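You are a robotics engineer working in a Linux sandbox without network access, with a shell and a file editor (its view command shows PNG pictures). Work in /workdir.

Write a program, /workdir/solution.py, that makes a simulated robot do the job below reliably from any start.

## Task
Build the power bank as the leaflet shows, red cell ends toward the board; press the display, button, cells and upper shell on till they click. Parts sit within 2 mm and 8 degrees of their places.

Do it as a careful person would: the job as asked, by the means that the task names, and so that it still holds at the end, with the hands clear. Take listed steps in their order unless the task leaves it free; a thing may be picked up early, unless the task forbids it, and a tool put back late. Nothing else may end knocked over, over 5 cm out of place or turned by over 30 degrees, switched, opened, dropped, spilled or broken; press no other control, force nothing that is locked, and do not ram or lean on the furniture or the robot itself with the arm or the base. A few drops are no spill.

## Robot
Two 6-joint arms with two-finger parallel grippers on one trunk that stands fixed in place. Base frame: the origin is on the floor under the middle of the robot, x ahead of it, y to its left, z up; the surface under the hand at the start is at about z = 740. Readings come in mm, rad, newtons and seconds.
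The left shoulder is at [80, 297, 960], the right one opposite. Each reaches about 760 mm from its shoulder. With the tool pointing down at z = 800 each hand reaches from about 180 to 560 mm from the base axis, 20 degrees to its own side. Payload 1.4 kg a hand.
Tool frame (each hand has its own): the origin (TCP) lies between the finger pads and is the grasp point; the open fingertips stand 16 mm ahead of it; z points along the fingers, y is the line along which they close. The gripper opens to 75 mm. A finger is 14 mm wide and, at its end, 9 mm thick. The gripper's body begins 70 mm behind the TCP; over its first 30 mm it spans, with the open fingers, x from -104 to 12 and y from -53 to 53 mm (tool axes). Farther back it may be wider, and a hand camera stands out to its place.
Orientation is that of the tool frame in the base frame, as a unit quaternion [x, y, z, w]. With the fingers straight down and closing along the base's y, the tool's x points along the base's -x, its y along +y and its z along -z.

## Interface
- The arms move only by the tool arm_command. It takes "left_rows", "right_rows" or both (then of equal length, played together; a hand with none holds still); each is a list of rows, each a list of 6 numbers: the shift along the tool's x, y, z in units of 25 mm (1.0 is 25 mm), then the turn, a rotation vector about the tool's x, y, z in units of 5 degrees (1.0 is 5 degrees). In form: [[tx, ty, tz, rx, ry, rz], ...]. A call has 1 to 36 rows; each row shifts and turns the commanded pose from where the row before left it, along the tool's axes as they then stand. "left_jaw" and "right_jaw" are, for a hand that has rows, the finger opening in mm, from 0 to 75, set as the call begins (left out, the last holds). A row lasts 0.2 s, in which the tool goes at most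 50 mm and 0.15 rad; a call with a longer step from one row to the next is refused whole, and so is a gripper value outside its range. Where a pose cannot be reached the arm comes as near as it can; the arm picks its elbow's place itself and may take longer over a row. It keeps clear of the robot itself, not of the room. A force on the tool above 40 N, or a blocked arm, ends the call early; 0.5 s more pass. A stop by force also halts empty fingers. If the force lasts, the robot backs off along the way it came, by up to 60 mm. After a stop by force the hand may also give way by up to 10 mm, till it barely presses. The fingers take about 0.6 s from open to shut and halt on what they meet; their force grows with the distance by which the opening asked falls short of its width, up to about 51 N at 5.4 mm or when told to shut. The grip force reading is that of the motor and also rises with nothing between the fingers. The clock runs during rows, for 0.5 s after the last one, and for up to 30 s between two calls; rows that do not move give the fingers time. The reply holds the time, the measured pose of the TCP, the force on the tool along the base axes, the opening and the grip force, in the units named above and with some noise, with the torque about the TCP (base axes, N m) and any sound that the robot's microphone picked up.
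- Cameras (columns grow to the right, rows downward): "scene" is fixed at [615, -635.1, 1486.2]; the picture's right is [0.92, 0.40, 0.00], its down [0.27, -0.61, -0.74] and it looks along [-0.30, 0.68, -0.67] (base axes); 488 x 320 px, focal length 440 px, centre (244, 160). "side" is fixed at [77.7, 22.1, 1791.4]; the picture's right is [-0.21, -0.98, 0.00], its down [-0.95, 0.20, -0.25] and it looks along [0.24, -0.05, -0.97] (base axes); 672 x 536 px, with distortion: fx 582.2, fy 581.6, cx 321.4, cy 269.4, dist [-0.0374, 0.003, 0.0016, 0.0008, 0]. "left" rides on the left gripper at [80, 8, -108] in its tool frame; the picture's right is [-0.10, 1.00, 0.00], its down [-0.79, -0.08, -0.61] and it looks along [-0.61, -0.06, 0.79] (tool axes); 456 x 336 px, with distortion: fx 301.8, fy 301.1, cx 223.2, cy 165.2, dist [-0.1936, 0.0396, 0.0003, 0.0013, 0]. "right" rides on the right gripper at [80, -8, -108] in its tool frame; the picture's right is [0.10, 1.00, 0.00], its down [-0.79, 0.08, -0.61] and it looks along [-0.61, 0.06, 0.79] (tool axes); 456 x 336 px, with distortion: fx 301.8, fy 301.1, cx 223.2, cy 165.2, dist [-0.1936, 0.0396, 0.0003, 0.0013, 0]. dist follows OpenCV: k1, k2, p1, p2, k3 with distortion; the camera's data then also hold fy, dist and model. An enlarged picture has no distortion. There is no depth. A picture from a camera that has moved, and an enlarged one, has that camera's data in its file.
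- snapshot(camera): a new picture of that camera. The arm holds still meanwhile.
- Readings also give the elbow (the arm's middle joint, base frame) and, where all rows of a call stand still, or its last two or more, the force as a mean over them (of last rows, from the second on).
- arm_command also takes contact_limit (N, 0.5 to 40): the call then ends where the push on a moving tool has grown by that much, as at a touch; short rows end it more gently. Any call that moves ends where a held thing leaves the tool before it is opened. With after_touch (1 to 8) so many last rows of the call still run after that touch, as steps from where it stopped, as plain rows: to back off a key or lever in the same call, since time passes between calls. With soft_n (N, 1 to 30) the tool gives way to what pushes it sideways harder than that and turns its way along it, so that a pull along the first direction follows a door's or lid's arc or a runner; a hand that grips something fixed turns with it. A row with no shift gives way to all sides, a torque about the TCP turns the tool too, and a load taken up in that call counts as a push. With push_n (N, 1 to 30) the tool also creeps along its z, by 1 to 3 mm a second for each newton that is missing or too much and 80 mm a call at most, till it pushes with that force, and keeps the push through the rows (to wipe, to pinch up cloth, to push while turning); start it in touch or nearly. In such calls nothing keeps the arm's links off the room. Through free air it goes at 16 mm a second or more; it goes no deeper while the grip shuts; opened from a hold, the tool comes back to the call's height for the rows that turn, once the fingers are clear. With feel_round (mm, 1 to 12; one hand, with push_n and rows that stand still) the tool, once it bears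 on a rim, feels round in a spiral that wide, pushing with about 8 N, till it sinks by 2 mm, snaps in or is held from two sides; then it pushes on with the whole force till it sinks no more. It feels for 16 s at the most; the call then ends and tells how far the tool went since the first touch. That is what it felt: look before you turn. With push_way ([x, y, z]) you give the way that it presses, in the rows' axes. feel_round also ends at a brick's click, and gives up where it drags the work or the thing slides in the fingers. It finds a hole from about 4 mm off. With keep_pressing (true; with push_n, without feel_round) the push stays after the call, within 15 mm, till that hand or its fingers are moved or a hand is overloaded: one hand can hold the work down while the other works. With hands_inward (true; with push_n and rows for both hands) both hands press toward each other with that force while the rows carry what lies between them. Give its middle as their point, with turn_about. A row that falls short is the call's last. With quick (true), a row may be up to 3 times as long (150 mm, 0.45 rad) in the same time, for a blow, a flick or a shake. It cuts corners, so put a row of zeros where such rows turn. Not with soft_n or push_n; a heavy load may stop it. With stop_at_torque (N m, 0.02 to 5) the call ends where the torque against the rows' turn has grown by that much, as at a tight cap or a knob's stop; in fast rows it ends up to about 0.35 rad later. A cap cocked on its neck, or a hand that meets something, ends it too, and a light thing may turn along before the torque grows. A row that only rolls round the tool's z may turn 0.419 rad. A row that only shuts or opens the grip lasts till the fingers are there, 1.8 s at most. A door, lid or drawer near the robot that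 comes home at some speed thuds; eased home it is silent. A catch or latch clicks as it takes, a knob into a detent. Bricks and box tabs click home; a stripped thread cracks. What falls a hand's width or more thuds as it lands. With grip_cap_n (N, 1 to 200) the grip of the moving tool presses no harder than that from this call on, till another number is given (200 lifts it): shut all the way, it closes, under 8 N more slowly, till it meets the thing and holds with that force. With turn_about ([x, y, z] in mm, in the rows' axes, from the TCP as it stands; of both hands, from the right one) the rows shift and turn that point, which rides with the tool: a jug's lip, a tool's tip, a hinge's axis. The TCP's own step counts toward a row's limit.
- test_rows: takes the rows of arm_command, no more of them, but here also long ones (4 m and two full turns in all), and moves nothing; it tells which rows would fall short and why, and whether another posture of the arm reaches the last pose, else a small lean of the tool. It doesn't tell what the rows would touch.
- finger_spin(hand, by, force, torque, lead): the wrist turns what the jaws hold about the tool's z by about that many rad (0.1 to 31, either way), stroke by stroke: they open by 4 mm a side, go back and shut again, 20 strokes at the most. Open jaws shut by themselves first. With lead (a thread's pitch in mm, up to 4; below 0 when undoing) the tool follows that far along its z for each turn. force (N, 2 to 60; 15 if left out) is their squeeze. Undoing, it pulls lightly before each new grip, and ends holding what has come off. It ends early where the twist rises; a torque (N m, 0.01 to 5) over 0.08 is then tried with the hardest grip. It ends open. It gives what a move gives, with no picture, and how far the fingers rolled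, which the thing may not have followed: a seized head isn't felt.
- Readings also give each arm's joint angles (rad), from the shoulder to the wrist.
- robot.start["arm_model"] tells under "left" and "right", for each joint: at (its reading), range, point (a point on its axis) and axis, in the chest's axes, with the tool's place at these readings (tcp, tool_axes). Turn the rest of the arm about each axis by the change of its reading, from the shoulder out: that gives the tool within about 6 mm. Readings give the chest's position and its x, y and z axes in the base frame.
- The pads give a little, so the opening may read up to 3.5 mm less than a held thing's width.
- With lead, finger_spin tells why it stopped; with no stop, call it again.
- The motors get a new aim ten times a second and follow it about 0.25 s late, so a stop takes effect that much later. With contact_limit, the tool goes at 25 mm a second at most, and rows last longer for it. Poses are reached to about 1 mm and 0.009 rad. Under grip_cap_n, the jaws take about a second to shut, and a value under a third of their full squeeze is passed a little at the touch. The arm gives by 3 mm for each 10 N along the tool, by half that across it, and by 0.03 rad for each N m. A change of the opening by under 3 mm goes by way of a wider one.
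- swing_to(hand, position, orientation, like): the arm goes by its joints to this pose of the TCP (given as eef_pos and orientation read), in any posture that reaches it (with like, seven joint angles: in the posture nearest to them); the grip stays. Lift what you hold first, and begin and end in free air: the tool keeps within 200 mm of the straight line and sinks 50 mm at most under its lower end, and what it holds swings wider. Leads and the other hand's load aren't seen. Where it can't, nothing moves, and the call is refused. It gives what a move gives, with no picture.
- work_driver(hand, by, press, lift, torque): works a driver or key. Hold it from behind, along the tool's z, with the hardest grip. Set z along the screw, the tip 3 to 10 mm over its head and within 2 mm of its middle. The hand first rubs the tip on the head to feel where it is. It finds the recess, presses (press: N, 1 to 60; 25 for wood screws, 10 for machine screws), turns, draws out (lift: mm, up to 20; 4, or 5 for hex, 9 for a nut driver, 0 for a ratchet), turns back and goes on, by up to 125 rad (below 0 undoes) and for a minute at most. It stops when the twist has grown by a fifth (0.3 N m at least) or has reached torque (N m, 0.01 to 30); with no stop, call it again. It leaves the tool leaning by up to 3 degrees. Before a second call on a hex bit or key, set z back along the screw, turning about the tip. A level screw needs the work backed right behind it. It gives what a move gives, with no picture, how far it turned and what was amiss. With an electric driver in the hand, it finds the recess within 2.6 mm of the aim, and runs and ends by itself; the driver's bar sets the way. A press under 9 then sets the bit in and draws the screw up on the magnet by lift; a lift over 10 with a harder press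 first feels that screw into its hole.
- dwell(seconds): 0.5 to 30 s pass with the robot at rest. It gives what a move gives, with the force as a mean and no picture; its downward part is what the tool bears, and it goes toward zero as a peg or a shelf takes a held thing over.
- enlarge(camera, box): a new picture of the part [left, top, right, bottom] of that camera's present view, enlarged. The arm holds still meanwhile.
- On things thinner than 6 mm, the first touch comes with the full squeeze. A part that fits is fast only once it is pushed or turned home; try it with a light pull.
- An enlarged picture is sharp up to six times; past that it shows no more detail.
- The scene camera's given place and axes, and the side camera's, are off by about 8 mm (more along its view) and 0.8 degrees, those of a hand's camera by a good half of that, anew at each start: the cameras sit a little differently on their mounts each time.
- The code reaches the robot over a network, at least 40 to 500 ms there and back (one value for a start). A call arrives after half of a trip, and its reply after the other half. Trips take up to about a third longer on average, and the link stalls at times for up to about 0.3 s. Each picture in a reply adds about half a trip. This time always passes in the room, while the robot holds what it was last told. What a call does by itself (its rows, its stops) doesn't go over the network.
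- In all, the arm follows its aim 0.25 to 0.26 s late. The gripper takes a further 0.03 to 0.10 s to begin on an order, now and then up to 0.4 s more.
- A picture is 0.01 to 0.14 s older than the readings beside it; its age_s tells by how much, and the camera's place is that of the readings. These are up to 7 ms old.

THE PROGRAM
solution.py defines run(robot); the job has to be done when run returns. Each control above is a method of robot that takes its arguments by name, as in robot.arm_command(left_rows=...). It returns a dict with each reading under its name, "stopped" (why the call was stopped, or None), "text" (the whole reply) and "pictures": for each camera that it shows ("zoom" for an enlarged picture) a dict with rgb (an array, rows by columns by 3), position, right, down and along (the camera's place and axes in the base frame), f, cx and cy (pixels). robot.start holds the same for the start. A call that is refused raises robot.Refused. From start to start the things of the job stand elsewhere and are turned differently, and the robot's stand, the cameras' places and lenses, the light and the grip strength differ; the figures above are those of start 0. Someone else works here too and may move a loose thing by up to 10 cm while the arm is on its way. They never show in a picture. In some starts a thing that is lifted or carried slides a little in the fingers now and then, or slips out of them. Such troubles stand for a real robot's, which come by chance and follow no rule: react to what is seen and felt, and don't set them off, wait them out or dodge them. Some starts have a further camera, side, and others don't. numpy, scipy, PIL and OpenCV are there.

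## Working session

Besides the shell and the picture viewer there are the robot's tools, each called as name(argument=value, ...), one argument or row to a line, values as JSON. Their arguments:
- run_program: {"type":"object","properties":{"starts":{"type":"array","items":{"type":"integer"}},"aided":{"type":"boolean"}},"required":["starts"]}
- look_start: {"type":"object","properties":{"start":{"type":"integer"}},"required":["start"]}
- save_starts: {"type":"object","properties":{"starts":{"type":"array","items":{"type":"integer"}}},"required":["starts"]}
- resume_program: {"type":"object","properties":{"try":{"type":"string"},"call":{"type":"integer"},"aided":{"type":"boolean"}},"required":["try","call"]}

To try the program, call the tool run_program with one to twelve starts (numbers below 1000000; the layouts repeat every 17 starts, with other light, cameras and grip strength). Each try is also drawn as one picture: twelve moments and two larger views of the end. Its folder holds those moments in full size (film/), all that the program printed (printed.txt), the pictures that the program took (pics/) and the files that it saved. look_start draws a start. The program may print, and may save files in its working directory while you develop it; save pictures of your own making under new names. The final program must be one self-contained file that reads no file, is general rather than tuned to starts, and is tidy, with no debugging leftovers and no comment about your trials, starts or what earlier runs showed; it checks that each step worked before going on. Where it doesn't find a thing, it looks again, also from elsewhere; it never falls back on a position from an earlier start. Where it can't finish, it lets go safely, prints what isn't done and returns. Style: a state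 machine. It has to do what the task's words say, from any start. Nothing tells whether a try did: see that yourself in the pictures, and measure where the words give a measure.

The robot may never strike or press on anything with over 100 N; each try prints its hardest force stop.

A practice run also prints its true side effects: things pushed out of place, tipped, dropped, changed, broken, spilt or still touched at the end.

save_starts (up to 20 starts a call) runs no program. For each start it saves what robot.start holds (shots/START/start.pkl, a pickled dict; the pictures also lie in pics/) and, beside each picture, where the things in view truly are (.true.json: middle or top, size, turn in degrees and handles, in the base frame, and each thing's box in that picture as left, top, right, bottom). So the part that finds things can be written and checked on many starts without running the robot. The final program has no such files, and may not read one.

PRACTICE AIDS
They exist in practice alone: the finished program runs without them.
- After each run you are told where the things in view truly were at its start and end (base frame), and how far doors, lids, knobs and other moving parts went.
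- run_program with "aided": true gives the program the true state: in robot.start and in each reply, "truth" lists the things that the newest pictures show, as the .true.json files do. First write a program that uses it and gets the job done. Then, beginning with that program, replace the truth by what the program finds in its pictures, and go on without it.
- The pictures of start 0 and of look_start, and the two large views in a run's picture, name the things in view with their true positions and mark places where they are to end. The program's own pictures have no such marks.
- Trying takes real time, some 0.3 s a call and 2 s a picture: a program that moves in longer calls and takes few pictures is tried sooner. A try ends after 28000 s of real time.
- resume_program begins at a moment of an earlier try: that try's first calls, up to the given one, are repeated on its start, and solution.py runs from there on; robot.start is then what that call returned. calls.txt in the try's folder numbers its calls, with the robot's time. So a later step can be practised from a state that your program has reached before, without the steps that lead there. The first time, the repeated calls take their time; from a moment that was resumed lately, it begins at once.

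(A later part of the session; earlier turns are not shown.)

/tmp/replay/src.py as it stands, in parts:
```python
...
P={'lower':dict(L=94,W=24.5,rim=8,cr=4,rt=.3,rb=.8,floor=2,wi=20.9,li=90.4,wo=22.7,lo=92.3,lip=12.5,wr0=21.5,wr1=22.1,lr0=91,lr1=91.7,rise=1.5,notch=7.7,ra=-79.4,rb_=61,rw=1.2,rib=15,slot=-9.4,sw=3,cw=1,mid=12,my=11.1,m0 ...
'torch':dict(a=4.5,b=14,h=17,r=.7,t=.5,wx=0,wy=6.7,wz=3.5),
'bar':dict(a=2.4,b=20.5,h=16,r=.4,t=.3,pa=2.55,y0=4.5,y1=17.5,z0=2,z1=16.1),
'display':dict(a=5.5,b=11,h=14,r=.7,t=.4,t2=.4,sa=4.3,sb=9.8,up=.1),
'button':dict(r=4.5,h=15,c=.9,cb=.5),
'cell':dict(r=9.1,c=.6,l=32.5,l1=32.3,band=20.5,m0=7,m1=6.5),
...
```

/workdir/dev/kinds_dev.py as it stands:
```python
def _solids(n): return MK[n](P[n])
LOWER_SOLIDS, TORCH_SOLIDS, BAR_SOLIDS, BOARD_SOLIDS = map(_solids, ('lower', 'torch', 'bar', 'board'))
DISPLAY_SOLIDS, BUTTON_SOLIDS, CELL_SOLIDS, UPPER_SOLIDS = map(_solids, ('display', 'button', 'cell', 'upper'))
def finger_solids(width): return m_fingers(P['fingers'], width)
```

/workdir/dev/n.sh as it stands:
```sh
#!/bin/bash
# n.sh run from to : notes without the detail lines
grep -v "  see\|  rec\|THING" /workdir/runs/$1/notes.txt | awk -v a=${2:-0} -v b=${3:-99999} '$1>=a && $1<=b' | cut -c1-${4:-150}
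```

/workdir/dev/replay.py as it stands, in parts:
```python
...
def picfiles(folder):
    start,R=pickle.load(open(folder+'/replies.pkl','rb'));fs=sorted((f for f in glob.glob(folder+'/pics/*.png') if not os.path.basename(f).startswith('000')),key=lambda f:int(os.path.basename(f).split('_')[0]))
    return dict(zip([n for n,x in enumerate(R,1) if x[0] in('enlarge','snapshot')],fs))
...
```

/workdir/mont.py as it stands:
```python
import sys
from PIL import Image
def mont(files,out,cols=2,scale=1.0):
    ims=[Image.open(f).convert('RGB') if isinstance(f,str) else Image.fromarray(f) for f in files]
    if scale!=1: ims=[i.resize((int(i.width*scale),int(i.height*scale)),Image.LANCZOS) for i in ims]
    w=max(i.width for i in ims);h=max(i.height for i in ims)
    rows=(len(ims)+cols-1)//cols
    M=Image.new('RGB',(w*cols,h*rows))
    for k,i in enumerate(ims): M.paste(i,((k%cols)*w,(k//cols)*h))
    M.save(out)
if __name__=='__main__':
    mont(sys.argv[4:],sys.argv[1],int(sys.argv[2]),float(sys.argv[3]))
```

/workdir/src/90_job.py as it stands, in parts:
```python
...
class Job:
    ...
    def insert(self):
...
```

```bash
cd /workdir; for n in 1 5 10 11 12 13; do d=runs/043_start$n; echo == $d; grep -E "MOVE|DROP|ATTEND|INSPECT|REPLY|pushed" $d/notes.txt | awk '/DROP/{f=1} f' | sed "s/REPLY None//; s/heard: //" | cut -c1-90; done
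```

```text
== runs/043_start1
219 DROP cell [6.7 -0.6 54.7 | -0.3 -1.0 3.3]
227 ATTEND right [8.9 -0.9 1.0 | 0.1 -13.6 0.7]
240 pushed [-22.7 -1.8 -1.6 | 0.6 -0.4 -0.1] 1.30
245 INSPECT cell 0.46 [-0.6 0.2 -1.2 | 0.0 -0.1 -0.1] False
252  ['snap']
256 INSPECT cell 0.41 [-0.2 0.2 -0.6 | 0.0 -0.2 0.0] True
256 MOVE cell right 3 True 4.61
275 DROP cell [4.1 -6.4 28.4 | -1.1 -1.3 4.7]
283 ATTEND right [1.1 -3.1 4.1 | -0.5 -14.2 -5.5]
294 pushed [-22.5 -3.2 -3.9 | 1.0 -0.5 -0.2] 0.70
299 INSPECT cell 1.02 [0.9 0.2 -0.3 | 0.0 -0.4 0.0] False
303  ['snap']
307 INSPECT cell 0.54 [0.1 0.2 -0.5 | 0.0 -0.6 -0.0] True
307 MOVE cell left 0 False 6.00
343 MOVE cell right 1 True 2.00
368 DROP cell [-1.7 3.3 31.6 | -1.3 -0.2 -1.8]
376 ATTEND right [0.1 -0.5 -0.2 | 0.2 -0.7 -0.5]
387  ['snap']
391 INSPECT cell 0.68 [0.6 0.0 -0.6 | 0.0 1.2 0.8] True
391 MOVE cell left 0 False 6.00
425 MOVE cell right 1 True 2.00
450 DROP cell [-1.2 -7.6 48.6 | -1.6 -0.9 1.6]
458 ATTEND right [-0.4 0.0 0.9 | 0.1 -1.1 0.6]
468  ['snap']
472 INSPECT cell 0.48 [0.1 -0.2 -0.7 | 0.0 0.2 0.1] True
== runs/043_start5
198 DROP cell [-3.0 0.5 40.8 | -0.3 1.1 -0.9]
207 ATTEND left [0.5 1.4 1.1 | -0.2 -1.6 -0.5]
219  ['snap']
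223 INSPECT cell 0.53 [-0.8 0.1 -2.0 | 0.0 0.1 0.0] True
223 MOVE cell right 0 True 4.15
267 MOVE cell left 1 True 2.00
287 DROP cell [-7.2 0.3 20.3 | 0.2 0.5 0.7]
295 ATTEND left [-2.1 -0.3 -5.6 | -0.1 2.3 -0.1]
304  ['snap']
309 INSPECT cell 1.40 [-2.2 -0.1 -3.8 | 0.0 0.8 0.3] True
309 MOVE cell right 2 True 5.66
329 DROP cell [-5.1 -7.1 30.0 | 0.7 1.7 3.5]
337 MOVE cell left 1 True 2.08
370 INSPECT cell 1.28 [1.0 -0.8 0.2 | 0.0 -0.6 0.1] False
378  ['snap']
383 INSPECT cell 2.48 [-1.6 0.1 -6.0 | 0.0 -0.9 0.1] True
383 MOVE cell right 2 True 4.56
394 MOVE cell right 5 False 6.45
422 MOVE cell left 1 True 2.00
436 REPLY stopped in row 11 (left hand): the held thing left the tool; the commanded pose 
442 MOVE cell left 1 True 2.00
460 DROP cell [-3.0 -2.3 24.8 | 0.1 0.2 -2.2]
468 ATTEND left [2.3 2.3 4.5 | 0.0 -1.5 1.0]
483  ['snap']
488 INSPECT cell 0.46 [-1.2 -0.0 -2.6 | 0.0 1.3 0.3] True
== runs/043_start10
175 DROP cell [1.4 -6.5 36.4 | -0.7 -1.2 3.3]
187 ATTEND left [2.9 0.1 -4.1 | 0.1 -0.1 -0.0]
199  ['snap']
203 INSPECT cell 0.50 [0.0 -0.2 -0.4 | 0.0 0.9 -0.1] True
203 MOVE cell left 0 True 2.23
224 DROP cell [-9.6 0.3 36.5 | 0.8 1.5 -8.5]
235 MOVE cell left 0 True 29.04
250 MOVE cell right 0 True 28.59
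270 MOVE cell left 0 True 35.11
290 MOVE cell right 0 True 34.79
310 ATTEND left [-7.0 3.2 3.9 | 1.3 11.2 -5.5]
318 MOVE cell left 0 True 40.30
333 MOVE cell right 0 True 40.93
353 MOVE cell left 98 False 41.70
361 MOVE cell left 0 True 37.94
376 MOVE cell right 0 True 39.64
396 MOVE cell right 57 False 41.47
411 MOVE cell left 98 False 43.26
429 MOVE cell right 101 False 45.15
449 MOVE cell left 0 True 38.91
469 MOVE cell right 0 True 38.64
495 MOVE cell left 0 True 40.90
515 MOVE cell right 0 True 36.09
535 MOVE cell left 0 True 41.42
557 MOVE cell right 0 True 39.61
577 ATTEND left [-8.7 2.1 3.8 | 2.5 12.6 -3.8]
588  ["left hand out of reach, approached as far as the arm can: row 2 (row 2: the arm wou
590 MOVE cell right 101 False 40.49
610 MOVE cell left 2 False 39.94
633 MOVE cell right 2 False 40.07
== runs/043_start11
253 DROP cell [3.0 2.0 47.0 | 0.6 -0.0 2.2]
262 ATTEND left [1.4 0.2 -4.5 | 0.0 0.4 0.0]
271  ['snap']
275 INSPECT cell 0.74 [1.6 0.0 -2.5 | 0.0 -0.3 0.0] True
275 MOVE cell right 0 False 7.56
308 MOVE cell left 0 True 3.55
331 DROP cell [2.4 -2.6 46.8 | -0.7 -0.3 -2.8]
339 ATTEND left [4.6 -0.2 -4.6 | -0.0 -2.6 -0.1]
351  ['snap']
355 INSPECT cell 0.87 [1.8 -0.1 -2.4 | 0.0 -0.4 -0.1] True
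355 MOVE cell right 13 False 7.16
388 MOVE cell left 1 True 2.00
411 DROP cell [-1.8 -9.9 41.3 | -1.4 0.3 1.8]
421 ATTEND left [-4.0 1.4 -6.2 | 0.0 1.9 0.2]
435  ['snap']
440 INSPECT cell 0.28 [1.6 0.0 -2.7 | 0.0 -1.0 0.1] True
440 MOVE cell left 59 False 8.13
467 MOVE cell left 0 True 2.62
487 DROP cell [-1.9 4.8 43.9 | 1.2 -0.2 -6.8]
497 ATTEND left [-4.8 2.3 5.1 | -0.0 1.6 -0.2]
508  ['snap']
513 INSPECT cell 0.91 [2.1 0.0 -2.3 | 0.0 0.9 0.1] True
== runs/043_start12
229 DROP cell [-19.5 -6.2 24.9 | -1.3 2.6 -1.6]
239 ATTEND left [-10.0 -1.9 4.4 | -0.4 13.4 3.8]
251 pushed [-23.3 2.6 -2.0 | -0.5 -0.5 0.0] 0.60
256 INSPECT cell 3.48 [4.7 0.2 -5.0 | 0.0 -0.8 0.1] False
263  ['snap']
268 INSPECT cell 0.57 [1.5 0.1 -2.3 | 0.0 0.5 -0.2] True
268 MOVE cell right 3 True 6.11
290 DROP cell [13.3 5.9 27.3 | -0.5 -2.6 4.2]
299 MOVE cell left 0 True 27.05
322 MOVE cell right 3 True 26.72
360 INSPECT cell 1.09 [-3.0 -0.0 -4.7 | 0.0 1.2 -0.0] False
367  ['snap']
371 INSPECT cell 1.41 [-2.4 -0.1 -2.8 | 0.0 0.4 -0.1] True
371 MOVE cell right 48 False 7.16
397 MOVE cell right 1 True 2.00
418 DROP cell [-4.4 2.8 45.7 | -0.1 -0.1 -1.2]
426 ATTEND right [4.8 -0.4 9.2 | -0.0 -6.1 -0.0]
436 pushed [-23.4 -2.8 -2.0 | 0.3 -0.4 -0.2] 1.20
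441 INSPECT cell 0.58 [-0.6 0.0 -1.1 | 0.0 -0.4 -0.7] False
446  ['snap']
450 INSPECT cell 0.71 [-0.3 0.1 -1.4 | 0.0 -0.0 -0.4] True
450 MOVE cell right 4 False 7.79
478 MOVE cell right 1 True 2.00
496 DROP cell [8.8 2.8 27.1 | -0.8 -1.1 -11.5]
504 MOVE cell right 1 True 35.01
523 MOVE cell left 2 True 36.59
544 MOVE cell right 3 True 36.94
563 ATTEND left [3.2 -2.1 3.7 | -0.6 -11.4 -5.1]
576 INSPECT cell inf [0.0 0.0 0.0 | 0.0 0.0 0.0] False
578 ATTEND left [7.7 -2.0 3.4 | -0.3 -8.0 -4.5]
588 INSPECT cell inf [0.0 0.0 0.0 | 0.0 0.0 0.0] False
590 MOVE cell right 101 False 38.54
606 MOVE cell left 0 True 35.64
628 MOVE cell right 5 True 39.90
648 ATTEND left [1.1 -1.2 4.4 | -0.3 -11.5 -4.8]
661 INSPECT cell 7.30 [2.9 -1.1 3.2 | 0.0 -5.6 -3.4] False
661 ATTEND left [2.9 -1.1 3.2 | -0.0 -5.6 -3.4]
671 INSPECT cell inf [0.0 0.0 0.0 | 0.0 0.0 0.0] False
673 MOVE cell left 55 False 41.38
688 MOVE cell left 0 True 42.16
705 MOVE cell right 5 True 45.71
725 ATTEND left [2.0 -1.1 3.3 | -0.5 -11.4 -2.8]
737 pushed [22.9 -3.0 11.3 | 0.4 0.8 -0.2] 0.00
742 INSPECT cell 0.82 [0.9 0.1 -2.1 | 0.0 1.3 -0.0] False
748  ['snap']
753 INSPECT cell 3.26 [3.2 0.1 -3.4 | 0.0 2.0 -0.2] True
== runs/043_start13
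173 DROP cell [1.0 -2.5 36.0 | -0.4 -1.5 2.7]
182 ATTEND right [-0.2 -0.3 0.1 | 0.1 -0.6 0.2]
195  ['snap']
199 INSPECT cell 1.39 [-1.9 -0.3 -3.9 | 0.0 2.2 -0.3] True
199 MOVE cell right 3 True 5.86
217 DROP cell [4.3 1.9 33.7 | 0.3 -1.1 -0.9]
227 ATTEND right [0.6 0.1 4.3 | 0.3 -15.0 1.9]
238 pushed [-23.0 -2.6 -2.5 | 0.3 -0.7 -0.3] 0.60
243 INSPECT cell 0.42 [0.1 -0.0 0.8 | 0.0 0.0 0.1] False
248  ['snap']
252 INSPECT cell 0.83 [-1.2 -0.0 -2.1 | 0.0 -0.3 0.3] True
252 MOVE cell right 54 False 11.41
282 MOVE cell right 1 True 2.00
301 DROP cell [1.4 -7.6 38.4 | 0.5 -0.5 -7.8]
309 ATTEND right [1.6 -2.9 3.2 | 0.1 -2.5 -0.1]
320  ['snap']
324 INSPECT cell 0.63 [-0.2 0.4 -1.1 | 0.0 0.3 -0.1] True
324 MOVE cell right 101 False 14.66
325  ["right hand would fall short: row 24 (row 24: the arm would meet the robot's body; s
326  ["right hand would fall short: row 24 (row 24: the arm would meet the robot's body; s
327  ["right hand would fall short: row 24 (row 24: the arm would meet the robot's body; s
328  ["right hand would fall short: row 25 (row 25: the arm would meet the robot's body; s
329  ["right hand would fall short: row 24 (row 24: the arm would meet the robot's body; s
330  ["right hand would fall short: row 26, 27, 28 (row 26: the arm would meet the robot's
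332 MOVE cell right r False 17.76
348 MOVE cell right r False 20.71
363 MOVE lower shell right 1 False 8.00
394 MOVE cell right 51 False 11.86
419 MOVE cell left 0 True 2.00
442 DROP cell [2.4 1.7 43.2 | 0.9 0.6 6.0]
450 ATTEND right [1.7 1.5 -1.7 | 0.1 -0.4 0.0]
465  ['snap']
469 INSPECT cell 0.26 [-1.2 -0.1 -2.5 | 0.0 1.3 -0.2] True
```

```bash
cd /workdir; rm -f tmp/*; cat > dev/mv.py <<'E'
"""mv.py RUN:c,c,c RUN:c,c -> tmp/a.png (overlay if there is one, else the nearest picture)"""
import sys,glob,os
sys.path.insert(0,'/workdir');sys.path.insert(0,'/workdir/dev')
from mont import mont
from replay import picfiles
for f in glob.glob('/workdir/tmp/*'):os.remove(f)
fs=[]
for a in sys.argv[1:]:
    run,calls=a.split(':');d='/workdir/runs/'+run;P=picfiles(d)
    for c in map(int,calls.split(',')):
        m=sorted(glob.glob('%s/m%03d_*'%(d,c)))
        fs.append(m[-1] if m else P[min(P,key=lambda k:abs(k-c))])
mont(fs,'/workdir/tmp/a.png',min(4,len(fs)),0.9)
E
python3 dev/mv.py 043_start10:235,240,255,315,582,595 043_start12:504,509,568,576,588,742; bash dev/n.sh 043_start10 228 320 130 | grep -v align; bash dev/n.sh 043_start10 575 592 250;  bash dev/n.sh 043_start12 560 590 130
```

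```text
235 MOVE cell left 0 True 29.04
246 at grip [1.3 -0.4 -6.3 | 0.2 0.2 -0.2]
246 width 24.00
250 MOVE cell right 0 True 28.59
266 at grip [0.9 1.5 -8.1 | -0.5 0.2 0.0]
266 width 24.00
270 MOVE cell left 0 True 35.11
286 at grip [0.5 -1.9 -6.9 | 0.2 -0.0 0.2]
286 width 24.60
290 MOVE cell right 0 True 34.79
306 at grip [-0.8 0.0 -8.8 | -0.3 -0.2 0.0]
306 width 24.50
310 ATTEND left [-7.0 3.2 3.9 | 1.3 11.2 -5.5]
318 MOVE cell left 0 True 40.30
577 ATTEND left [-8.7 2.1 3.8 | 2.5 12.6 -3.8]
588 REPLY None ["left hand out of reach, approached as far as the arm can: row 2 (row 2: the arm would meet the robot's body; short by 27.0 mm and 0.017 rad)"]
590 MOVE cell right 101 False 40.49
563 ATTEND left [3.2 -2.1 3.7 | -0.6 -11.4 -5.1]
576 INSPECT cell inf [0.0 0.0 0.0 | 0.0 0.0 0.0] False
578 ATTEND left [7.7 -2.0 3.4 | -0.3 -8.0 -4.5]
588 INSPECT cell inf [0.0 0.0 0.0 | 0.0 0.0 0.0] False
590 MOVE cell right 101 False 38.54
```

View /workdir/tmp/a.png

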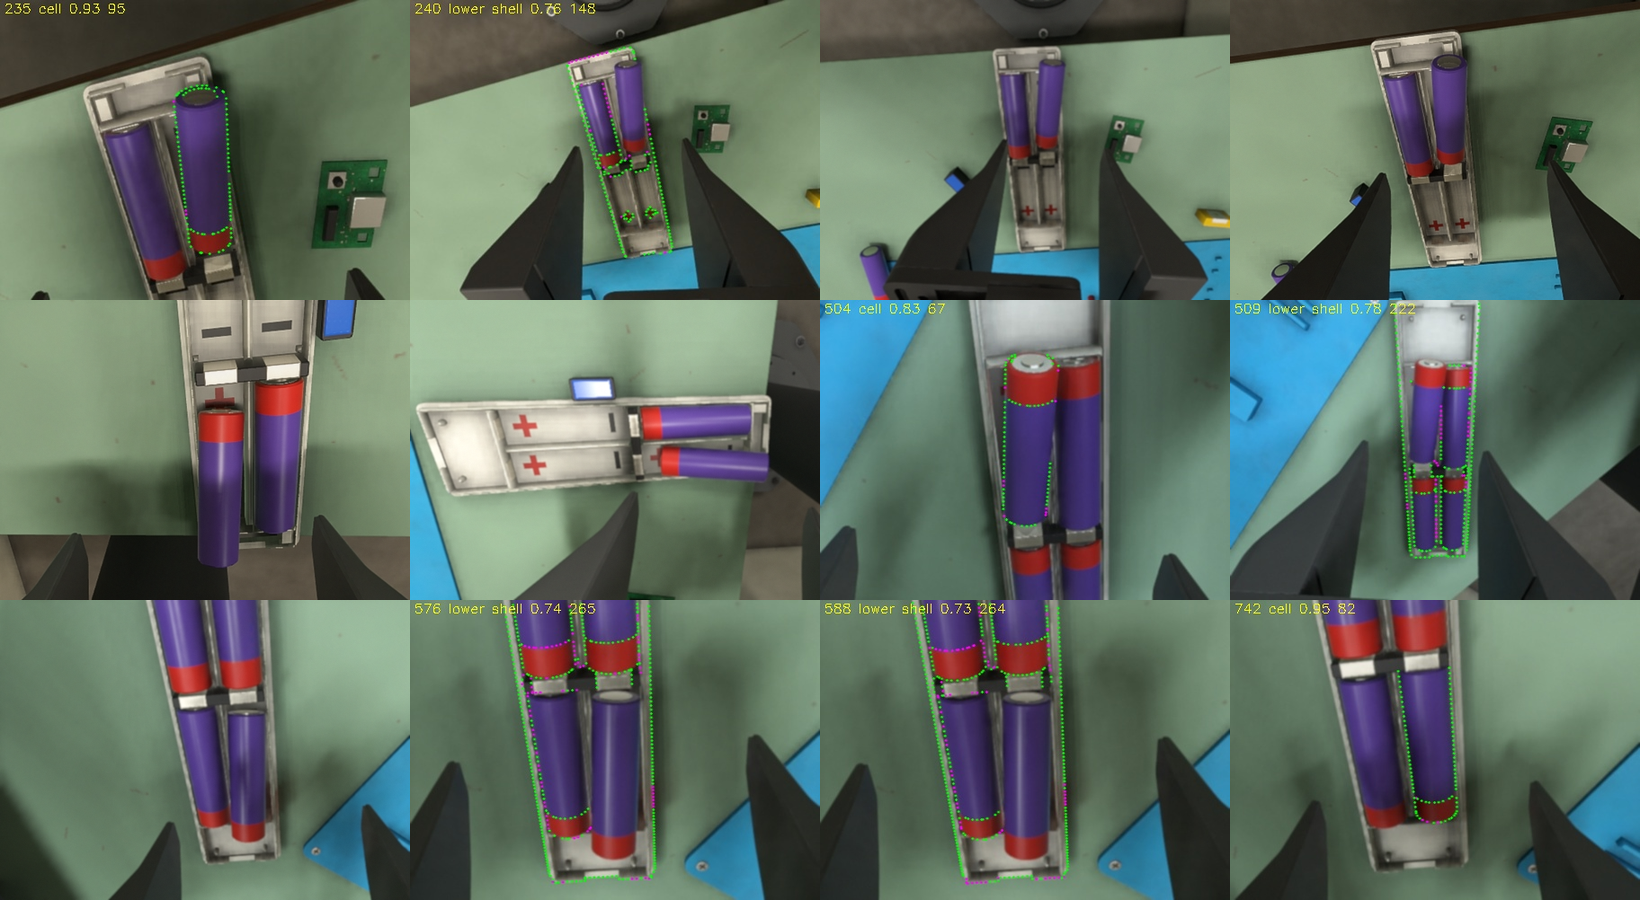

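```bash
cd /workdir; ls; wc -l src/*; cat dev/build.py; diff -r src dev/src040 | head -300
```

```text
dev
mont.py
pics
runs
shots
snaps
solution.py
src
start0
tmp
   103 src/10_geom.py
    96 src/20_shapes.py
    76 src/22_models.py
   111 src/23_kinds.py
    37 src/25_palette.py
   253 src/30_vision.py
    74 src/40_belief.py
   277 src/50_arm.py
   216 src/60_world.py
   266 src/65_search.py
   160 src/70_room.py
   252 src/80_plan.py
   476 src/90_job.py
  2397 total
"""build.py [extra files]: src + dev models + extras -> solution.py"""
import glob,sys,json,os
def source(extras=()):
    out=''
    for f in sorted(glob.glob('/workdir/src/*.py')):
        if f.endswith('23_kinds.py') and not os.path.exists('/workdir/src/22_models.py'):
            out+=open('/workdir/dev/params.py').read()+'\nfor _k,_v in %r.items(): P[_k].update({a:b for a,b in _v.items() if a in P[_k]})\n'%json.load(open('/workdir/dev/P.json'))+open('/workdir/dev/kinds_dev.py').read()
        out+=open(f).read()
    if extras is None: return ''.join(l for l in out.splitlines(True) if not l.strip().startswith('note('))
    for f in extras: out+='\n'+open(f).read()
    return out
if __name__=='__main__':
    s=source(sys.argv[1:] or None).rstrip('\n')+'\n';compile(s,'solution.py','exec');open('/workdir/solution.py','w').write(s)
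diff -r src/60_world.py dev/src040/60_world.py
115c115
<         self.seated = []    # the things that sit in their seats
---
>         self.seated = {}    # the things that sit in their seats, by the number of their step
121c121
<         return [thing for thing in self.things if thing.kind is kind and thing not in self.seated]
---
>         return [thing for thing in self.things if thing.kind is kind and thing not in self.seated.values()]
126,133c126,127
<         depths = {thing: cv2.pointPolygonTest(outline, thing.middle()[:2].tolist(), True) for thing in self.riders(None)}
<         return [thing for thing, depth in depths.items()
<                 if thing is not base and depth > -4 and thing.middle()[2] > base.middle()[2] + 1 - min(depth, 10) / 2]
< 
<     def lies_in(self, cell, seat):
<         """Whether a loose cell lies the right way round in a seat, though perhaps propped up at one end."""
<         off = inv(self.shell.pose() @ seat) @ cell.pose()
<         return off[0, 0] > 0.9 and abs(off[1, 0]) < 0.1 and (np.abs(off[:3, 3]) < (12, 4.5, 12)).all()
---
>         return [thing for thing in self.riders(None) if thing.middle()[2] > base.middle()[2] + 1
>                 and cv2.pointPolygonTest(outline, thing.middle()[:2].tolist(), True) > -4]
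137c131
<         added = [(colour, apply(rider.node.value, points)) for rider in self.seated if rider.carrier is thing
---
>         added = [(colour, apply(rider.node.value, points)) for rider in self.seated.values() if rider.carrier is thing
143c137
<         gone = [without, *(self.seated if without is self.shell or not self.shell.known else ())]
---
>         gone = [without, *(self.seated.values() if without is self.shell or not self.shell.known else ())]
diff -r src/80_plan.py dev/src040/80_plan.py
172,177d171
<     def touch(self, thing, seat):
<         """The move that brings a hand over a part which lies at its seat, as if the hand had put it there."""
<         costs = self.seat_costs(self.clearance(self.world.shell, thing), thing.kind.grasps, seat[None])[0]
<         side, number = np.unravel_index(costs.argmin(), costs.shape)
<         return Move(thing, self.world.arms[side], thing.kind.grasps[number], seat, True, costs.min())
< 
diff -r src/90_job.py dev/src040/90_job.py
34,35c34
<         self.steps = list(STEPS)    # those that are still to be done
<         self.busy = None            # the arm that is out over the bench
---
>         self.busy = None        # the arm that is out over the bench
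52c51
<         left = ", ".join(kind.name for kind, _ in self.steps)
---
>         left = ", ".join(kind.name for kind, _ in STEPS[len(self.seated):])
76c75
<         return [kind for kind in (LOWER, self.steps[0][0]) if not any(t.known for t in self.world.loose(kind))]
---
>         return [kind for kind in (LOWER, STEPS[len(self.seated)][0]) if not any(t.known for t in self.world.loose(kind))]
79c78
<         kinds = {LOWER, UPPER} & {LOWER, self.steps[0][0]}
---
>         kinds = {LOWER, UPPER} & {LOWER, STEPS[len(self.seated)][0]}
83c82
<         return self.shell.pose() @ shift(z=height) @ self.steps[0][1]
---
>         return self.shell.pose() @ shift(z=height) @ STEPS[len(self.seated)][1]
188,190d186
<     def propped(self):
<         return self.move.thing.kind is CELL and abs(self.move.thing.pose()[2, 0]) > 6 * DEG
< 
243c239
<         steps = self.steps
---
>         steps = STEPS[len(self.seated):]
256,260d251
<         for thing, (number, (_, seat)) in itertools.product(things, enumerate(steps)):
<             if kind is steps[number][0] is CELL and self.world.lies_in(thing, seat) and self.count("fallen in") % 5 < 2:
<                 steps.insert(0, steps.pop(number))
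<                 self.move = self.planner.touch(thing, self.seat())
<                 return self.attend
287,288d277
<         if thing in self.world.lying_on(self.shell):
<             self.world.see(arm, self.shell, 16)
333c322
<         place = self.planner.place_for(self.move, self.steps)
---
>         place = self.planner.place_for(self.move, STEPS[len(self.seated):])
358c347
<         shy = shift(x=0.6 * np.sign(self.steps[0][1][0, 3]) * (kind is CELL))
---
>         shy = shift(x=0.6 * np.sign(STEPS[len(self.seated)][1][0, 3]) * (kind is CELL))
386,399d374
<     def attend(self):
<         """Goes to a cell that has fallen into a seat, to bring it home from there."""
<         thing, arm, grasp = self.move.thing, self.move.arm, self.move.grasp
<         note("ATTEND", arm.side, twist(inv(self.seat()) @ thing.pose()))
<         self.travel(arm, self.seat(CELL.entry + 35) @ grasp.G, OPEN, self.seat() @ grasp.G)
<         for looked_at in (self.shell, thing):
<             if not self.world.see(arm, looked_at, 10):
<                 self.finder.lose(arm, looked_at)
<                 return self.choose
<         if not self.world.lies_in(thing, self.steps[0][1]):
<             return self.choose
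<         arm.clicked = any(either.clicked for either in self.world.arms)
<         return self.inspect if arm.clicked else self.push if self.propped() else self.press
< 
402c377
<         seat = self.steps[0][1]
---
>         seat = STEPS[len(self.seated)][1]
407,410c382
<             self.seated.append(thing)
<             self.steps.pop(0)
<             for either in self.world.arms:
<                 either.clicked = False
---
>             self.seated[len(self.seated)] = thing
412c384
<         if error < 18 and self.propped() and self.count("push") % 6 < 5:
---
>         if kind is CELL and error < 18 and abs(thing.pose()[2, 0]) > 6 * DEG and self.count("push") % 6 < 5:
```

```bash
cd /workdir; cat src/90_job.py
```

```text
# ---------------------------------------------------------------------------
# The job, as a state machine: each state is a method that returns the next one
# ---------------------------------------------------------------------------

GENTLE_FORCE, GRIP_FORCE = 5.0, 20.0
SEAT_TOLERANCE = 1.5
PARK, PARK_LEAN = (300, 295, 1160), 48 * DEG
# Rounds of poses from which the left hand looks over the bench: position, yaw and lean. The right hand mirrors them.
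SURVEYS = ((((220, 110, 980), 40, 8), ((260, 170, 1000), 0, -6), ((390, 170, 1000), 0, 0), ((465, 150, 1000), 0, 16)),
           (((240, 290, 980), -25, 6), ((220, 100, 970), 45, 8), ((310, 130, 980), 45, 10), ((470, 160, 990), 15, 18)),
           (((200, 230, 940), 0, -8), ((260, 20, 970), -40, 14), ((380, 190, 970), 45, 14), ((390, 190, 960), 25, 12)),
           (((290, 40, 970), -25, -8), ((270, 280, 970), 15, -8), ((410, 270, 980), 10, 6), ((430, 30, 980), -20, 8)))
# Where a part does not go in, it is tried so many mm off along the tool's x and y.
NUDGES = ((0, 0), (0, 0), (1, 0), (-1, 0), (0, 0.8), (0, -0.8), (2, 0), (-2, 0))


def parked(arm):
    return hand_pose(np.multiply(PARK, (1, arm.sign, 1)), 0, PARK_LEAN)


class NoWay(Blocked):
    """A move was not begun, as the arm could not have followed it."""


class Dropped(Exception):
    """The part has left the fingers."""


class Job:
    def __init__(self, robot):
        self.robot, self.world, self.room = robot, World(robot), Room()
        self.finder, self.planner = Finder(self.world), Planner(self.world, self.room)
        self.shell, self.seated = self.world.shell, self.world.seated
        self.steps = list(STEPS)    # those that are still to be done
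        self.busy = None            # the arm that is out over the bench
        self.move = None
        self.tries = Counter()
        self.trouble = None

    def run(self):
        state = self.start
        while state is not None:
            try:
                state = state()
            except (Blocked, Dropped, self.robot.Refused) as trouble:
                print(f"Interrupted: {trouble}")
                stops, state = self.count("stop", 0.5 if isinstance(trouble, NoWay) else 1), self.recover
                if stops >= 12:
                    self.trouble = "the arms are stopped again and again"
                if stops >= 18:
                    break
        left = ", ".join(kind.name for kind, _ in self.steps)
        print(f"Not done, as {self.trouble}. Still to be fitted: {left}." if left else "The power bank is built.")

    # -- Helpers --------------------------------------------------------------

    def count(self, what, weight=1):
        """Counts a try of something in the present step; gives the number of tries before it."""
        self.tries[len(self.seated), what] += weight
        return self.tries[len(self.seated), what] - weight

    def stop(self, reason):
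        self.trouble = reason
        return self.finish

    def holding(self):
        return self.move is not None and self.move.thing.carrier is self.move.arm

    def slipped(self):
        return self.holding() and self.move.arm.width < (2 if self.move.grasp.rough else self.move.width - 2.5)

    def missing(self):
        """The kinds to be sought: at first all that lack a part, then only those that the step cannot do without."""
        if self.tries[len(self.seated), "survey"] <= (1 if self.seated else 2):
            return [thing.kind for thing in self.world.things if not thing.known]
        return [kind for kind in (LOWER, self.steps[0][0]) if not any(t.known for t in self.world.loose(kind))]

    def unconfirmed(self):
        kinds = {LOWER, UPPER} & {LOWER, self.steps[0][0]}
        return [thing for thing in self.world.riders(None) if thing.kind in kinds and not thing.confirmed]

    def seat(self, height=0.0):
        return self.shell.pose() @ shift(z=height) @ self.steps[0][1]

    def hand_for(self, T):
        """The pose of the hand that holds its part at T."""
        return T @ inv(self.move.thing.node.value)

    def tips_at(self, point):
        """The pose of the hand, turned as it held its part, with the fingertips at a point given in the seat's frame."""
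        return self.seat() @ pose(point, self.move.grasp.G[:3, :3]) @ shift(*-FINGERTIP)

    def grip_pose(self, lift=0.0):
        """The hand's pose for the planned grasp, or so far over it."""
        thing, grasp = self.move.thing, self.move.grasp
        return shift(z=lift) @ workable((thing.pose() @ grasp.G)[None], grasp.width, thing.points()[:, 2].min())[0][0]

    def park(self):
        if self.busy is not None:
            self.travel(self.busy, parked(self.busy))
        self.busy = None

    def travel(self, arm, goal, width=None, onward=None):
        """Brings a hand to a goal, from which it may have to go on to another pose, and opens it so wide."""
        if self.busy is not arm:
            self.park()
        self.busy, arm.trim = arm, arm.trim / 2
        if width is not None and width < arm.width - 3:
            arm.jaws(width)
        ways = ([arm.aim(T) for T in route] for route in self.planner.routes(arm, goal))
        way = next((way for way in ways if arm.can_follow(way, onward)), None)
        if way is None:
            self.planner.failures.append((arm, goal if onward is None else onward, 10))
            raise NoWay(f"the {arm.side} arm finds no way")
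        arm.send(way + way[-1:])
        with contextlib.suppress(self.robot.Refused):
            arm.swing(goal)
        if width is not None and width > arm.width + 3:
            arm.jaws(width)

    def look_from(self, arm, view):
        self.travel(arm, view, None if self.world.riders(arm) else OPEN)
        picture = arm.picture()
        self.world.find_fingers(arm)
        picture.eye = arm.eye()
        self.room.add(arm, picture)
        self.finder.spot(arm, picture)

    def align(self, wanted, look, points, tolerance):
        """Settles the hand on the pose wanted() till, after look(), these points of the hand are near enough."""
        arm = self.move.arm
        for attempt in range(12):
            if not arm.gets_to(wanted()):
                return False
            arm.settle(wanted())
            if not look():
                return False
            error = np.linalg.norm((apply(arm.pose(), points) - apply(wanted(), points))[:, :2], axis=1).max()
            note("align", attempt, error, twist(inv(wanted()) @ arm.pose()))
            if error > 15 and attempt > 1:
                return False
            arm.retrim(1.0 if error > 3 else max(1 / (1 + 0.7 * attempt), 0.35))
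            if error < tolerance * (1 + attempt / 6):
                return True
        return False

    def release_height(self):
        """How far over its seat the part has to be let go, for the fingertips to clear what is in the shell."""
        across = self.move.arm.width / 2 + np.arange(1, FINGER_THICKNESS + 1.5)
        tips = [FINGERTIP + (x, y, 0) for x in np.linspace(*both(FINGER_WIDTH / 2), 15) for y in (*across, *-across)]
        tips = apply(inv(self.shell.pose()) @ self.hand_for(self.seat()), tips)
        sky = tips[0] + 1e5 * Z
        sunk = (1 - self.world.whole_shape(self.shell).cast(sky, tips - sky)[0].min()) * 1e5
        return max(self.move.thing.kind.release, sunk)

    def see_load(self, picture=None):
        """Feels and looks whether the part is still held as it was; tells whether it can go into the shell so."""
        thing, arm, grasp = self.move.thing, self.move.arm, self.move.grasp
        if self.slipped():
            raise Dropped(f"the {thing.kind.name} slipped out")
        seen = picture is not None and self.world.measure(arm, thing, picture, 6)
        if not (seen or self.world.see(arm, thing) or self.world.see(arm, thing, 16)):
            return False
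        slid = apply(inv(thing.node.value), FINGERTIP) - apply(grasp.G, FINGERTIP)
        note("in hand", slid, rotvec(thing.node.value @ grasp.G) / DEG, self.release_height() if self.move.direct else "")
        return (self.move.direct and np.abs(slid).max() < 6 and slid[2] < 2.5
                and np.linalg.norm(rotvec(thing.node.value @ grasp.G)) < 0.3 and self.release_height() < thing.kind.entry - 2.5)

    def see_load_and_seat(self):
        thing, arm = self.move.thing, self.move.arm
        around = apply(self.seat(), box(0, both(32), both(32), (0, 10))[1])
        picture = arm.picture(np.vstack([around, thing.points()]), 6)
        return self.see_load(picture) and self.world.measure(arm, self.shell, picture, 9)

    def caught(self, height):
        """Feels and looks whether the part has been held back, or tipped in the fingers, on its way down to a height."""
        thing, arm, held = self.move.thing, self.move.arm, self.move.thing.node.value
        if (inv(self.seat(height)) @ thing.pose())[2, 3] > 2.5:
            return True
        if not (self.world.see(arm, thing) or self.world.see(arm, thing, 16)):
            return False
        corners = thing.kind.shape.corners
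        proud = (apply(thing.pose(), corners) - apply(self.seat(height), corners))[:, 2].max()
        note("caught?", True, twist(inv(self.seat(height)) @ thing.pose()), proud)
        tipped = thing.kind is CELL and angle_between(held[:3, 0], thing.node.value[:3, 0]) > 1.8 * DEG
        return tipped or proud > (2.5 if thing.kind is UPPER else 5)

    def propped(self):
        return self.move.thing.kind is CELL and abs(self.move.thing.pose()[2, 0]) > 6 * DEG

    def let_go(self, play):
        thing, arm = self.move.thing, self.move.arm
        arm.jaws(arm.width + 1 + 2 * play)
        thing.hand_to(None)
        thing.loosen(2, 0.1, 1)
        self.rise()

    def rise(self):
        """Lifts the empty fingers straight out and clear of all things, then opens them to clear the view."""
        arm = self.move.arm
        arm.lift_to(arm.pose()[2, 3] + max(self.planner.clearance().lift(arm.pose(), OPEN), 16))
        arm.jaws(opening(arm.pose(), arm.width, OPEN))

    def shun(self, price=3):
        """Makes the next plans avoid the pose in which the hand is."""
        self.planner.failures.append((self.busy, self.busy.pose(), price))
        return self.choose

    # -- States ---------------------------------------------------------------

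    def start(self):
        for arm in self.world.arms:
            self.busy = arm
            arm.swing(parked(arm))
        self.busy = None
        return self.survey

    def survey(self):
        """Looks over the whole bench; later, where there are leads and elsewhere, till what is missing has been found."""
        first, number = not self.room.drawn, self.count("survey")
        if number > 2 * len(SURVEYS):
            return self.stop(f"the {self.missing()[0].name} was not found")
        views = [] if first else [self.planner.view_of(place) for place in self.finder.best_leads(self.missing())]
        views += [(arm, hand_pose(np.multiply(position, (1, arm.sign, 1)), yaw * arm.sign * DEG, lean * DEG))
                  for arm in sorted(self.world.arms, key=lambda arm: arm is not self.busy)
                  for position, yaw, lean in SURVEYS[number % len(SURVEYS)]]
        for arm, view in views:
            if first or self.missing() and self.planner.clearance().cost(arm, view[None], OPEN)[0] < HOPELESS / 2:
                with contextlib.suppress(NoWay):
                    self.look_from(arm, view)
        self.room.draw([thing for thing in self.world.riders(None) if not self.seated and number < 3])
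        return self.choose

    def study(self):
        """Makes sure which way a shell lies, from where all of it shows."""
        thing = self.unconfirmed()[0]
        arm, view = self.planner.view_of(thing.middle())
        self.travel(arm, view, None if self.world.riders(arm) else OPEN)
        self.finder.confirm(arm, thing)
        return self.choose if thing.confirmed else self.shun

    def choose(self):
        steps = self.steps
        if not steps:
            return self.finish
        if self.missing() or not self.room.drawn:
            return self.survey
        if self.unconfirmed() and self.count("study") < 6:
            return self.study
        if self.holding():
            return self.carry
        kind = steps[0][0]
        if self.count("plan") > 30:
            return self.stop(f"the {kind.name} did not go in")
        things = [thing for thing in self.world.loose(kind) if thing.known]
        for thing, (number, (_, seat)) in itertools.product(things, enumerate(steps)):
            if kind is steps[number][0] is CELL and self.world.lies_in(thing, seat) and self.count("fallen in") % 5 < 2:
                steps.insert(0, steps.pop(number))
                self.move = self.planner.touch(thing, self.seat())
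                return self.attend
        strays = self.world.lying_on(self.shell)
        self.move = self.planner.plan([thing for thing in things if thing in strays] or things, steps)
        if strays and strays[0].kind is not kind and self.count("stray") < 3:
            self.move = self.planner.removal(strays[0], steps)
        awkward = self.planner.shell_costs(self.shell.pose()[None], steps)[0]
        if awkward > AWKWARD and not strays and self.count("shift") < 4:
            better = self.planner.plan([self.shell], steps)
            if better.cost < min(4 * awkward, HOPELESS / 2):
                self.move = better
        thing = self.move.thing
        note("MOVE", thing.kind.name, self.move.arm.side, "r" if self.move.grasp.rough else thing.kind.grasps.index(self.move.grasp), self.move.direct, self.move.cost)
        if self.move.cost > HOPELESS:
            if self.count("hopeless") >= 4:
                return self.stop(f"the {kind.name} is out of reach")
            self.finder.forget(thing)
            return self.survey
        alike = inv(thing.pose()) @ self.move.origin
        self.world.belief.assign(thing.node, lambda: thing.node.value @ alike)
        return self.approach

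    def approach(self):
        thing, arm, planned = self.move.thing, self.move.arm, self.grip_pose()
        width = opening(planned, self.move.grasp.width + 18, self.move.grasp.width + 36)
        self.move.hover = self.planner.clearance().lift(planned, width)
        self.travel(arm, self.grip_pose(self.move.hover) @ shift(z=-33), width, planned)
        self.world.find_fingers(arm)
        if thing in self.world.lying_on(self.shell):
            self.world.see(arm, self.shell, 16)
        if not self.finder.confirm(arm, thing):
            return self.shun if self.count("doubt") else self.choose
        return self.grip if arm.gets_to(self.grip_pose()) and distance(planned, self.grip_pose()) < 10 else self.choose

    def grip(self):
        thing, arm, grasp = self.move.thing, self.move.arm, self.move.grasp
        tolerance = 2.0 if grasp.rough else 1.4
        if not self.align(lambda: self.grip_pose(self.move.hover), lambda: self.world.see(arm, thing), [FINGERTIP], tolerance):
            return self.shun
        arm.jaws(grasp.width + self.planner.clearance(thing).play(self.grip_pose(), grasp.width))
        left = arm.lower_to(self.grip_pose()[2, 3])
        note("at grip", twist(inv(self.grip_pose()) @ arm.pose()))
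        for force in (GENTLE_FORCE, GRIP_FORCE)[not grasp.rough:] if left < 3 else ():
            arm.jaws(0, force)
        note("width", arm.width)
        if not (2 if grasp.rough else grasp.width - 3.5) < arm.width < grasp.width + 1.5:
            arm.jaws(max(grasp.width, arm.width) + 9)
            thing.loosen(3, 0.15, 0.5)
            self.rise()
            return self.shun
        self.move.width = arm.width
        thing.grip(arm, grasp)
        arm.lift_to(arm.pose()[2, 3] + max(self.move.hover, 20))
        return self.carry

    def carry(self):
        """Brings the part over its seat, if it can go in as it is held."""
        thing, arm = self.move.thing, self.move.arm
        if not (self.see_load() and self.count("carry") < 12
                and self.planner.can_seat(arm, self.hand_for(self.seat()), self.move.grasp.width)):
            if self.move.direct:
                self.planner.failures.append((arm, self.seat() @ self.move.grasp.G, 1))
            return self.set_aside
        over = self.hand_for(self.seat(thing.kind.entry + 35)) @ shift(y=40 * (thing.kind is UPPER))
        self.travel(arm, over, onward=self.hand_for(self.seat()))
        if not self.world.see(arm, self.shell, 10):
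            self.finder.lose(arm, self.shell)
            return self.choose
        return self.insert

    def set_aside(self):
        """Sets the part down on bare bench, to take it anew."""
        thing, arm = self.move.thing, self.move.arm
        self.room.draw([])
        place = self.planner.place_for(self.move, self.steps)

        def down(height=0.0):
            T = workable(self.hand_for(place)[None], self.move.grasp.width, BENCH_TOP)[0][0]
            points = np.vstack([apply(thing.node.value, thing.kind.shape.points), TIP_CORNERS])
            return shift(z=BENCH_TOP + height - apply(T, points)[:, 2].min()) @ T

        self.travel(arm, down(40), onward=down())
        self.see_load()
        arm.settle(down(14))
        arm.retrim()
        arm.lower_to(down(-1)[2, 3])
        self.let_go(6)
        if self.trouble:
            return self.finish
        thing.rest(Ground())
        self.finder.confirm(arm, thing)
        note("set aside", thing.known, twist(inv(place) @ thing.pose()))
        return self.choose

    def insert(self):
        thing, arm, kind = self.move.thing, self.move.arm, self.move.thing.kind
        nudge = shift(*NUDGES[self.tries[len(self.seated), "miss"] % len(NUDGES)])
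        corners = apply(thing.node.value, kind.shape.corners)
        # A cell keeps a little away from the bar, whose edge would catch it; the rib at its other end guides it.
        shy = shift(x=0.6 * np.sign(self.steps[0][1][0, 3]) * (kind is CELL))

        def over(aside=0.0):
            return self.hand_for(self.seat(kind.entry + HOVER) @ shy) @ nudge @ shift(y=aside)

        if kind is UPPER:
            # It hides the lower shell, so the hand lines up beside it and goes the rest of the way by its readings.
            aligned = (self.align(lambda: over(32), self.see_load_and_seat, corners, 2.5)
                       and self.align(over, self.see_load, corners, 1.0))
        else:
            aligned = self.align(over, self.see_load_and_seat, corners, 0.7)
        if not aligned:
            return self.carry
        arm.clicked, release = False, self.release_height()
        left = arm.lower_to(self.hand_for(self.seat(release))[2, 3])
        note("down", left, twist(inv(self.seat()) @ thing.pose()), arm.push, arm.clicked)
        if kind.click and not kind.release:
            arm.press(min(kind.click, 15), self.hand_for(self.seat(-3))[2, 3])
            note("pressed", twist(inv(self.seat()) @ thing.pose()), arm.clicked)
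        if not arm.clicked and self.caught(release):
            arm.move_by((kind.entry + HOVER) * Z, 4)
            if self.count("miss") % 5 < 4:
                return self.insert
            self.shun()
            return self.set_aside
        self.let_go(kind.play)
        return self.inspect

    def attend(self):
        """Goes to a cell that has fallen into a seat, to bring it home from there."""
        thing, arm, grasp = self.move.thing, self.move.arm, self.move.grasp
        note("ATTEND", arm.side, twist(inv(self.seat()) @ thing.pose()))
        self.travel(arm, self.seat(CELL.entry + 35) @ grasp.G, OPEN, self.seat() @ grasp.G)
        for looked_at in (self.shell, thing):
            if not self.world.see(arm, looked_at, 10):
                self.finder.lose(arm, looked_at)
                return self.choose
        if not self.world.lies_in(thing, self.steps[0][1]):
            return self.choose
        arm.clicked = any(either.clicked for either in self.world.arms)
        return self.inspect if arm.clicked else self.push if self.propped() else self.press

    def inspect(self):
        thing, arm, kind = self.move.thing, self.move.arm, self.move.thing.kind
        seat = self.steps[0][1]
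        error = self.world.seat_error(arm, thing, seat)
        note("INSPECT", kind.name, error, twist(inv(seat) @ thing.node.value), arm.clicked)
        if arm.clicked if kind.click else error < SEAT_TOLERANCE:
            thing.put(seat, self.shell, np.zeros(6))
            self.seated.append(thing)
            self.steps.pop(0)
            for either in self.world.arms:
                either.clicked = False
            return self.choose
        if error < 18 and self.propped() and self.count("push") % 6 < 5:
            return self.push
        if error < 6 and self.count("press") % 4 < 2 + (kind is CELL):
            return self.press
        thing.hand_to(None)
        if error == math.inf:
            self.finder.lose(arm, thing)
        return self.choose

    def press(self):
        """Presses on the part with the fingertips."""
        thing, arm, kind = self.move.thing, self.move.arm, self.move.thing.kind
        top = np.array([*apply(self.move.grasp.G, FINGERTIP)[:2], kind.shape.high[2]])
        T = self.tips_at(top) @ shift(x=-5 * (self.move.grasp.G[2, 2] > -0.99))
        proud = max(apply(thing.pose(), top)[2] - apply(self.seat(), top)[2], 0)
        arm.jaws(6 if kind in (CELL, UPPER) else 1)
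        if self.align(lambda: shift(z=proud + HOVER) @ T, lambda: True, [FINGERTIP], 1.0):
            arm.lower_to(T[2, 3] + 1)
            arm.press(kind.click or 7, T[2, 3] - 4)
        note("fingertips", twist(inv(T) @ arm.pose()), arm.clicked)
        self.rise()
        return self.inspect

    def push(self):
        """Pushes on the end at which a cell is propped up, along its length, so that it drops."""
        arm, outward = self.move.arm, np.sign(self.move.thing.pose()[2, 0]) * X
        T = self.tips_at((CELL.shape.high[0] + 22) * outward + (CELL.shape.high[2] + HOVER) * Z)
        T = shift(z=FINGER_WIDTH / 2 * abs(T[2, 0])) @ T
        way = self.seat()[:3, :3] @ -outward
        arm.jaws(1)
        if self.align(lambda: shift(z=HOVER) @ T, lambda: True, [FINGERTIP], 1.5):
            arm.lower_to(T[2, 3])
            arm.move_by(22 * way)
            note("pushed", twist(inv(T) @ arm.pose()), arm.push)
            arm.move_by(-12 * way)
        self.rise()
        arm.move_by(40 * way, 8)
        return self.inspect

    def recover(self):
        arm, dropped = self.busy, self.slipped()
        if dropped:
            self.move.thing.hand_to(None)
        if arm is not None:
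            if not dropped:
                self.shun(8)
            arm.back_off()
        if dropped:
            arm.jaws(opening(arm.pose(), 18, OPEN))
            self.finder.lose(arm, self.move.thing)
        elif self.holding():
            self.move.direct = False
        return self.finish if self.trouble else self.choose

    def finish(self):
        if self.holding():
            if self.count("finish") < 3:
                return self.set_aside
            self.move.arm.lower_to(self.move.arm.pose()[2, 3] - self.move.thing.points()[:, 2].min() + BENCH_TOP)
            self.let_go(6)
        self.park()


def run(robot):
    Job(robot).run()
```

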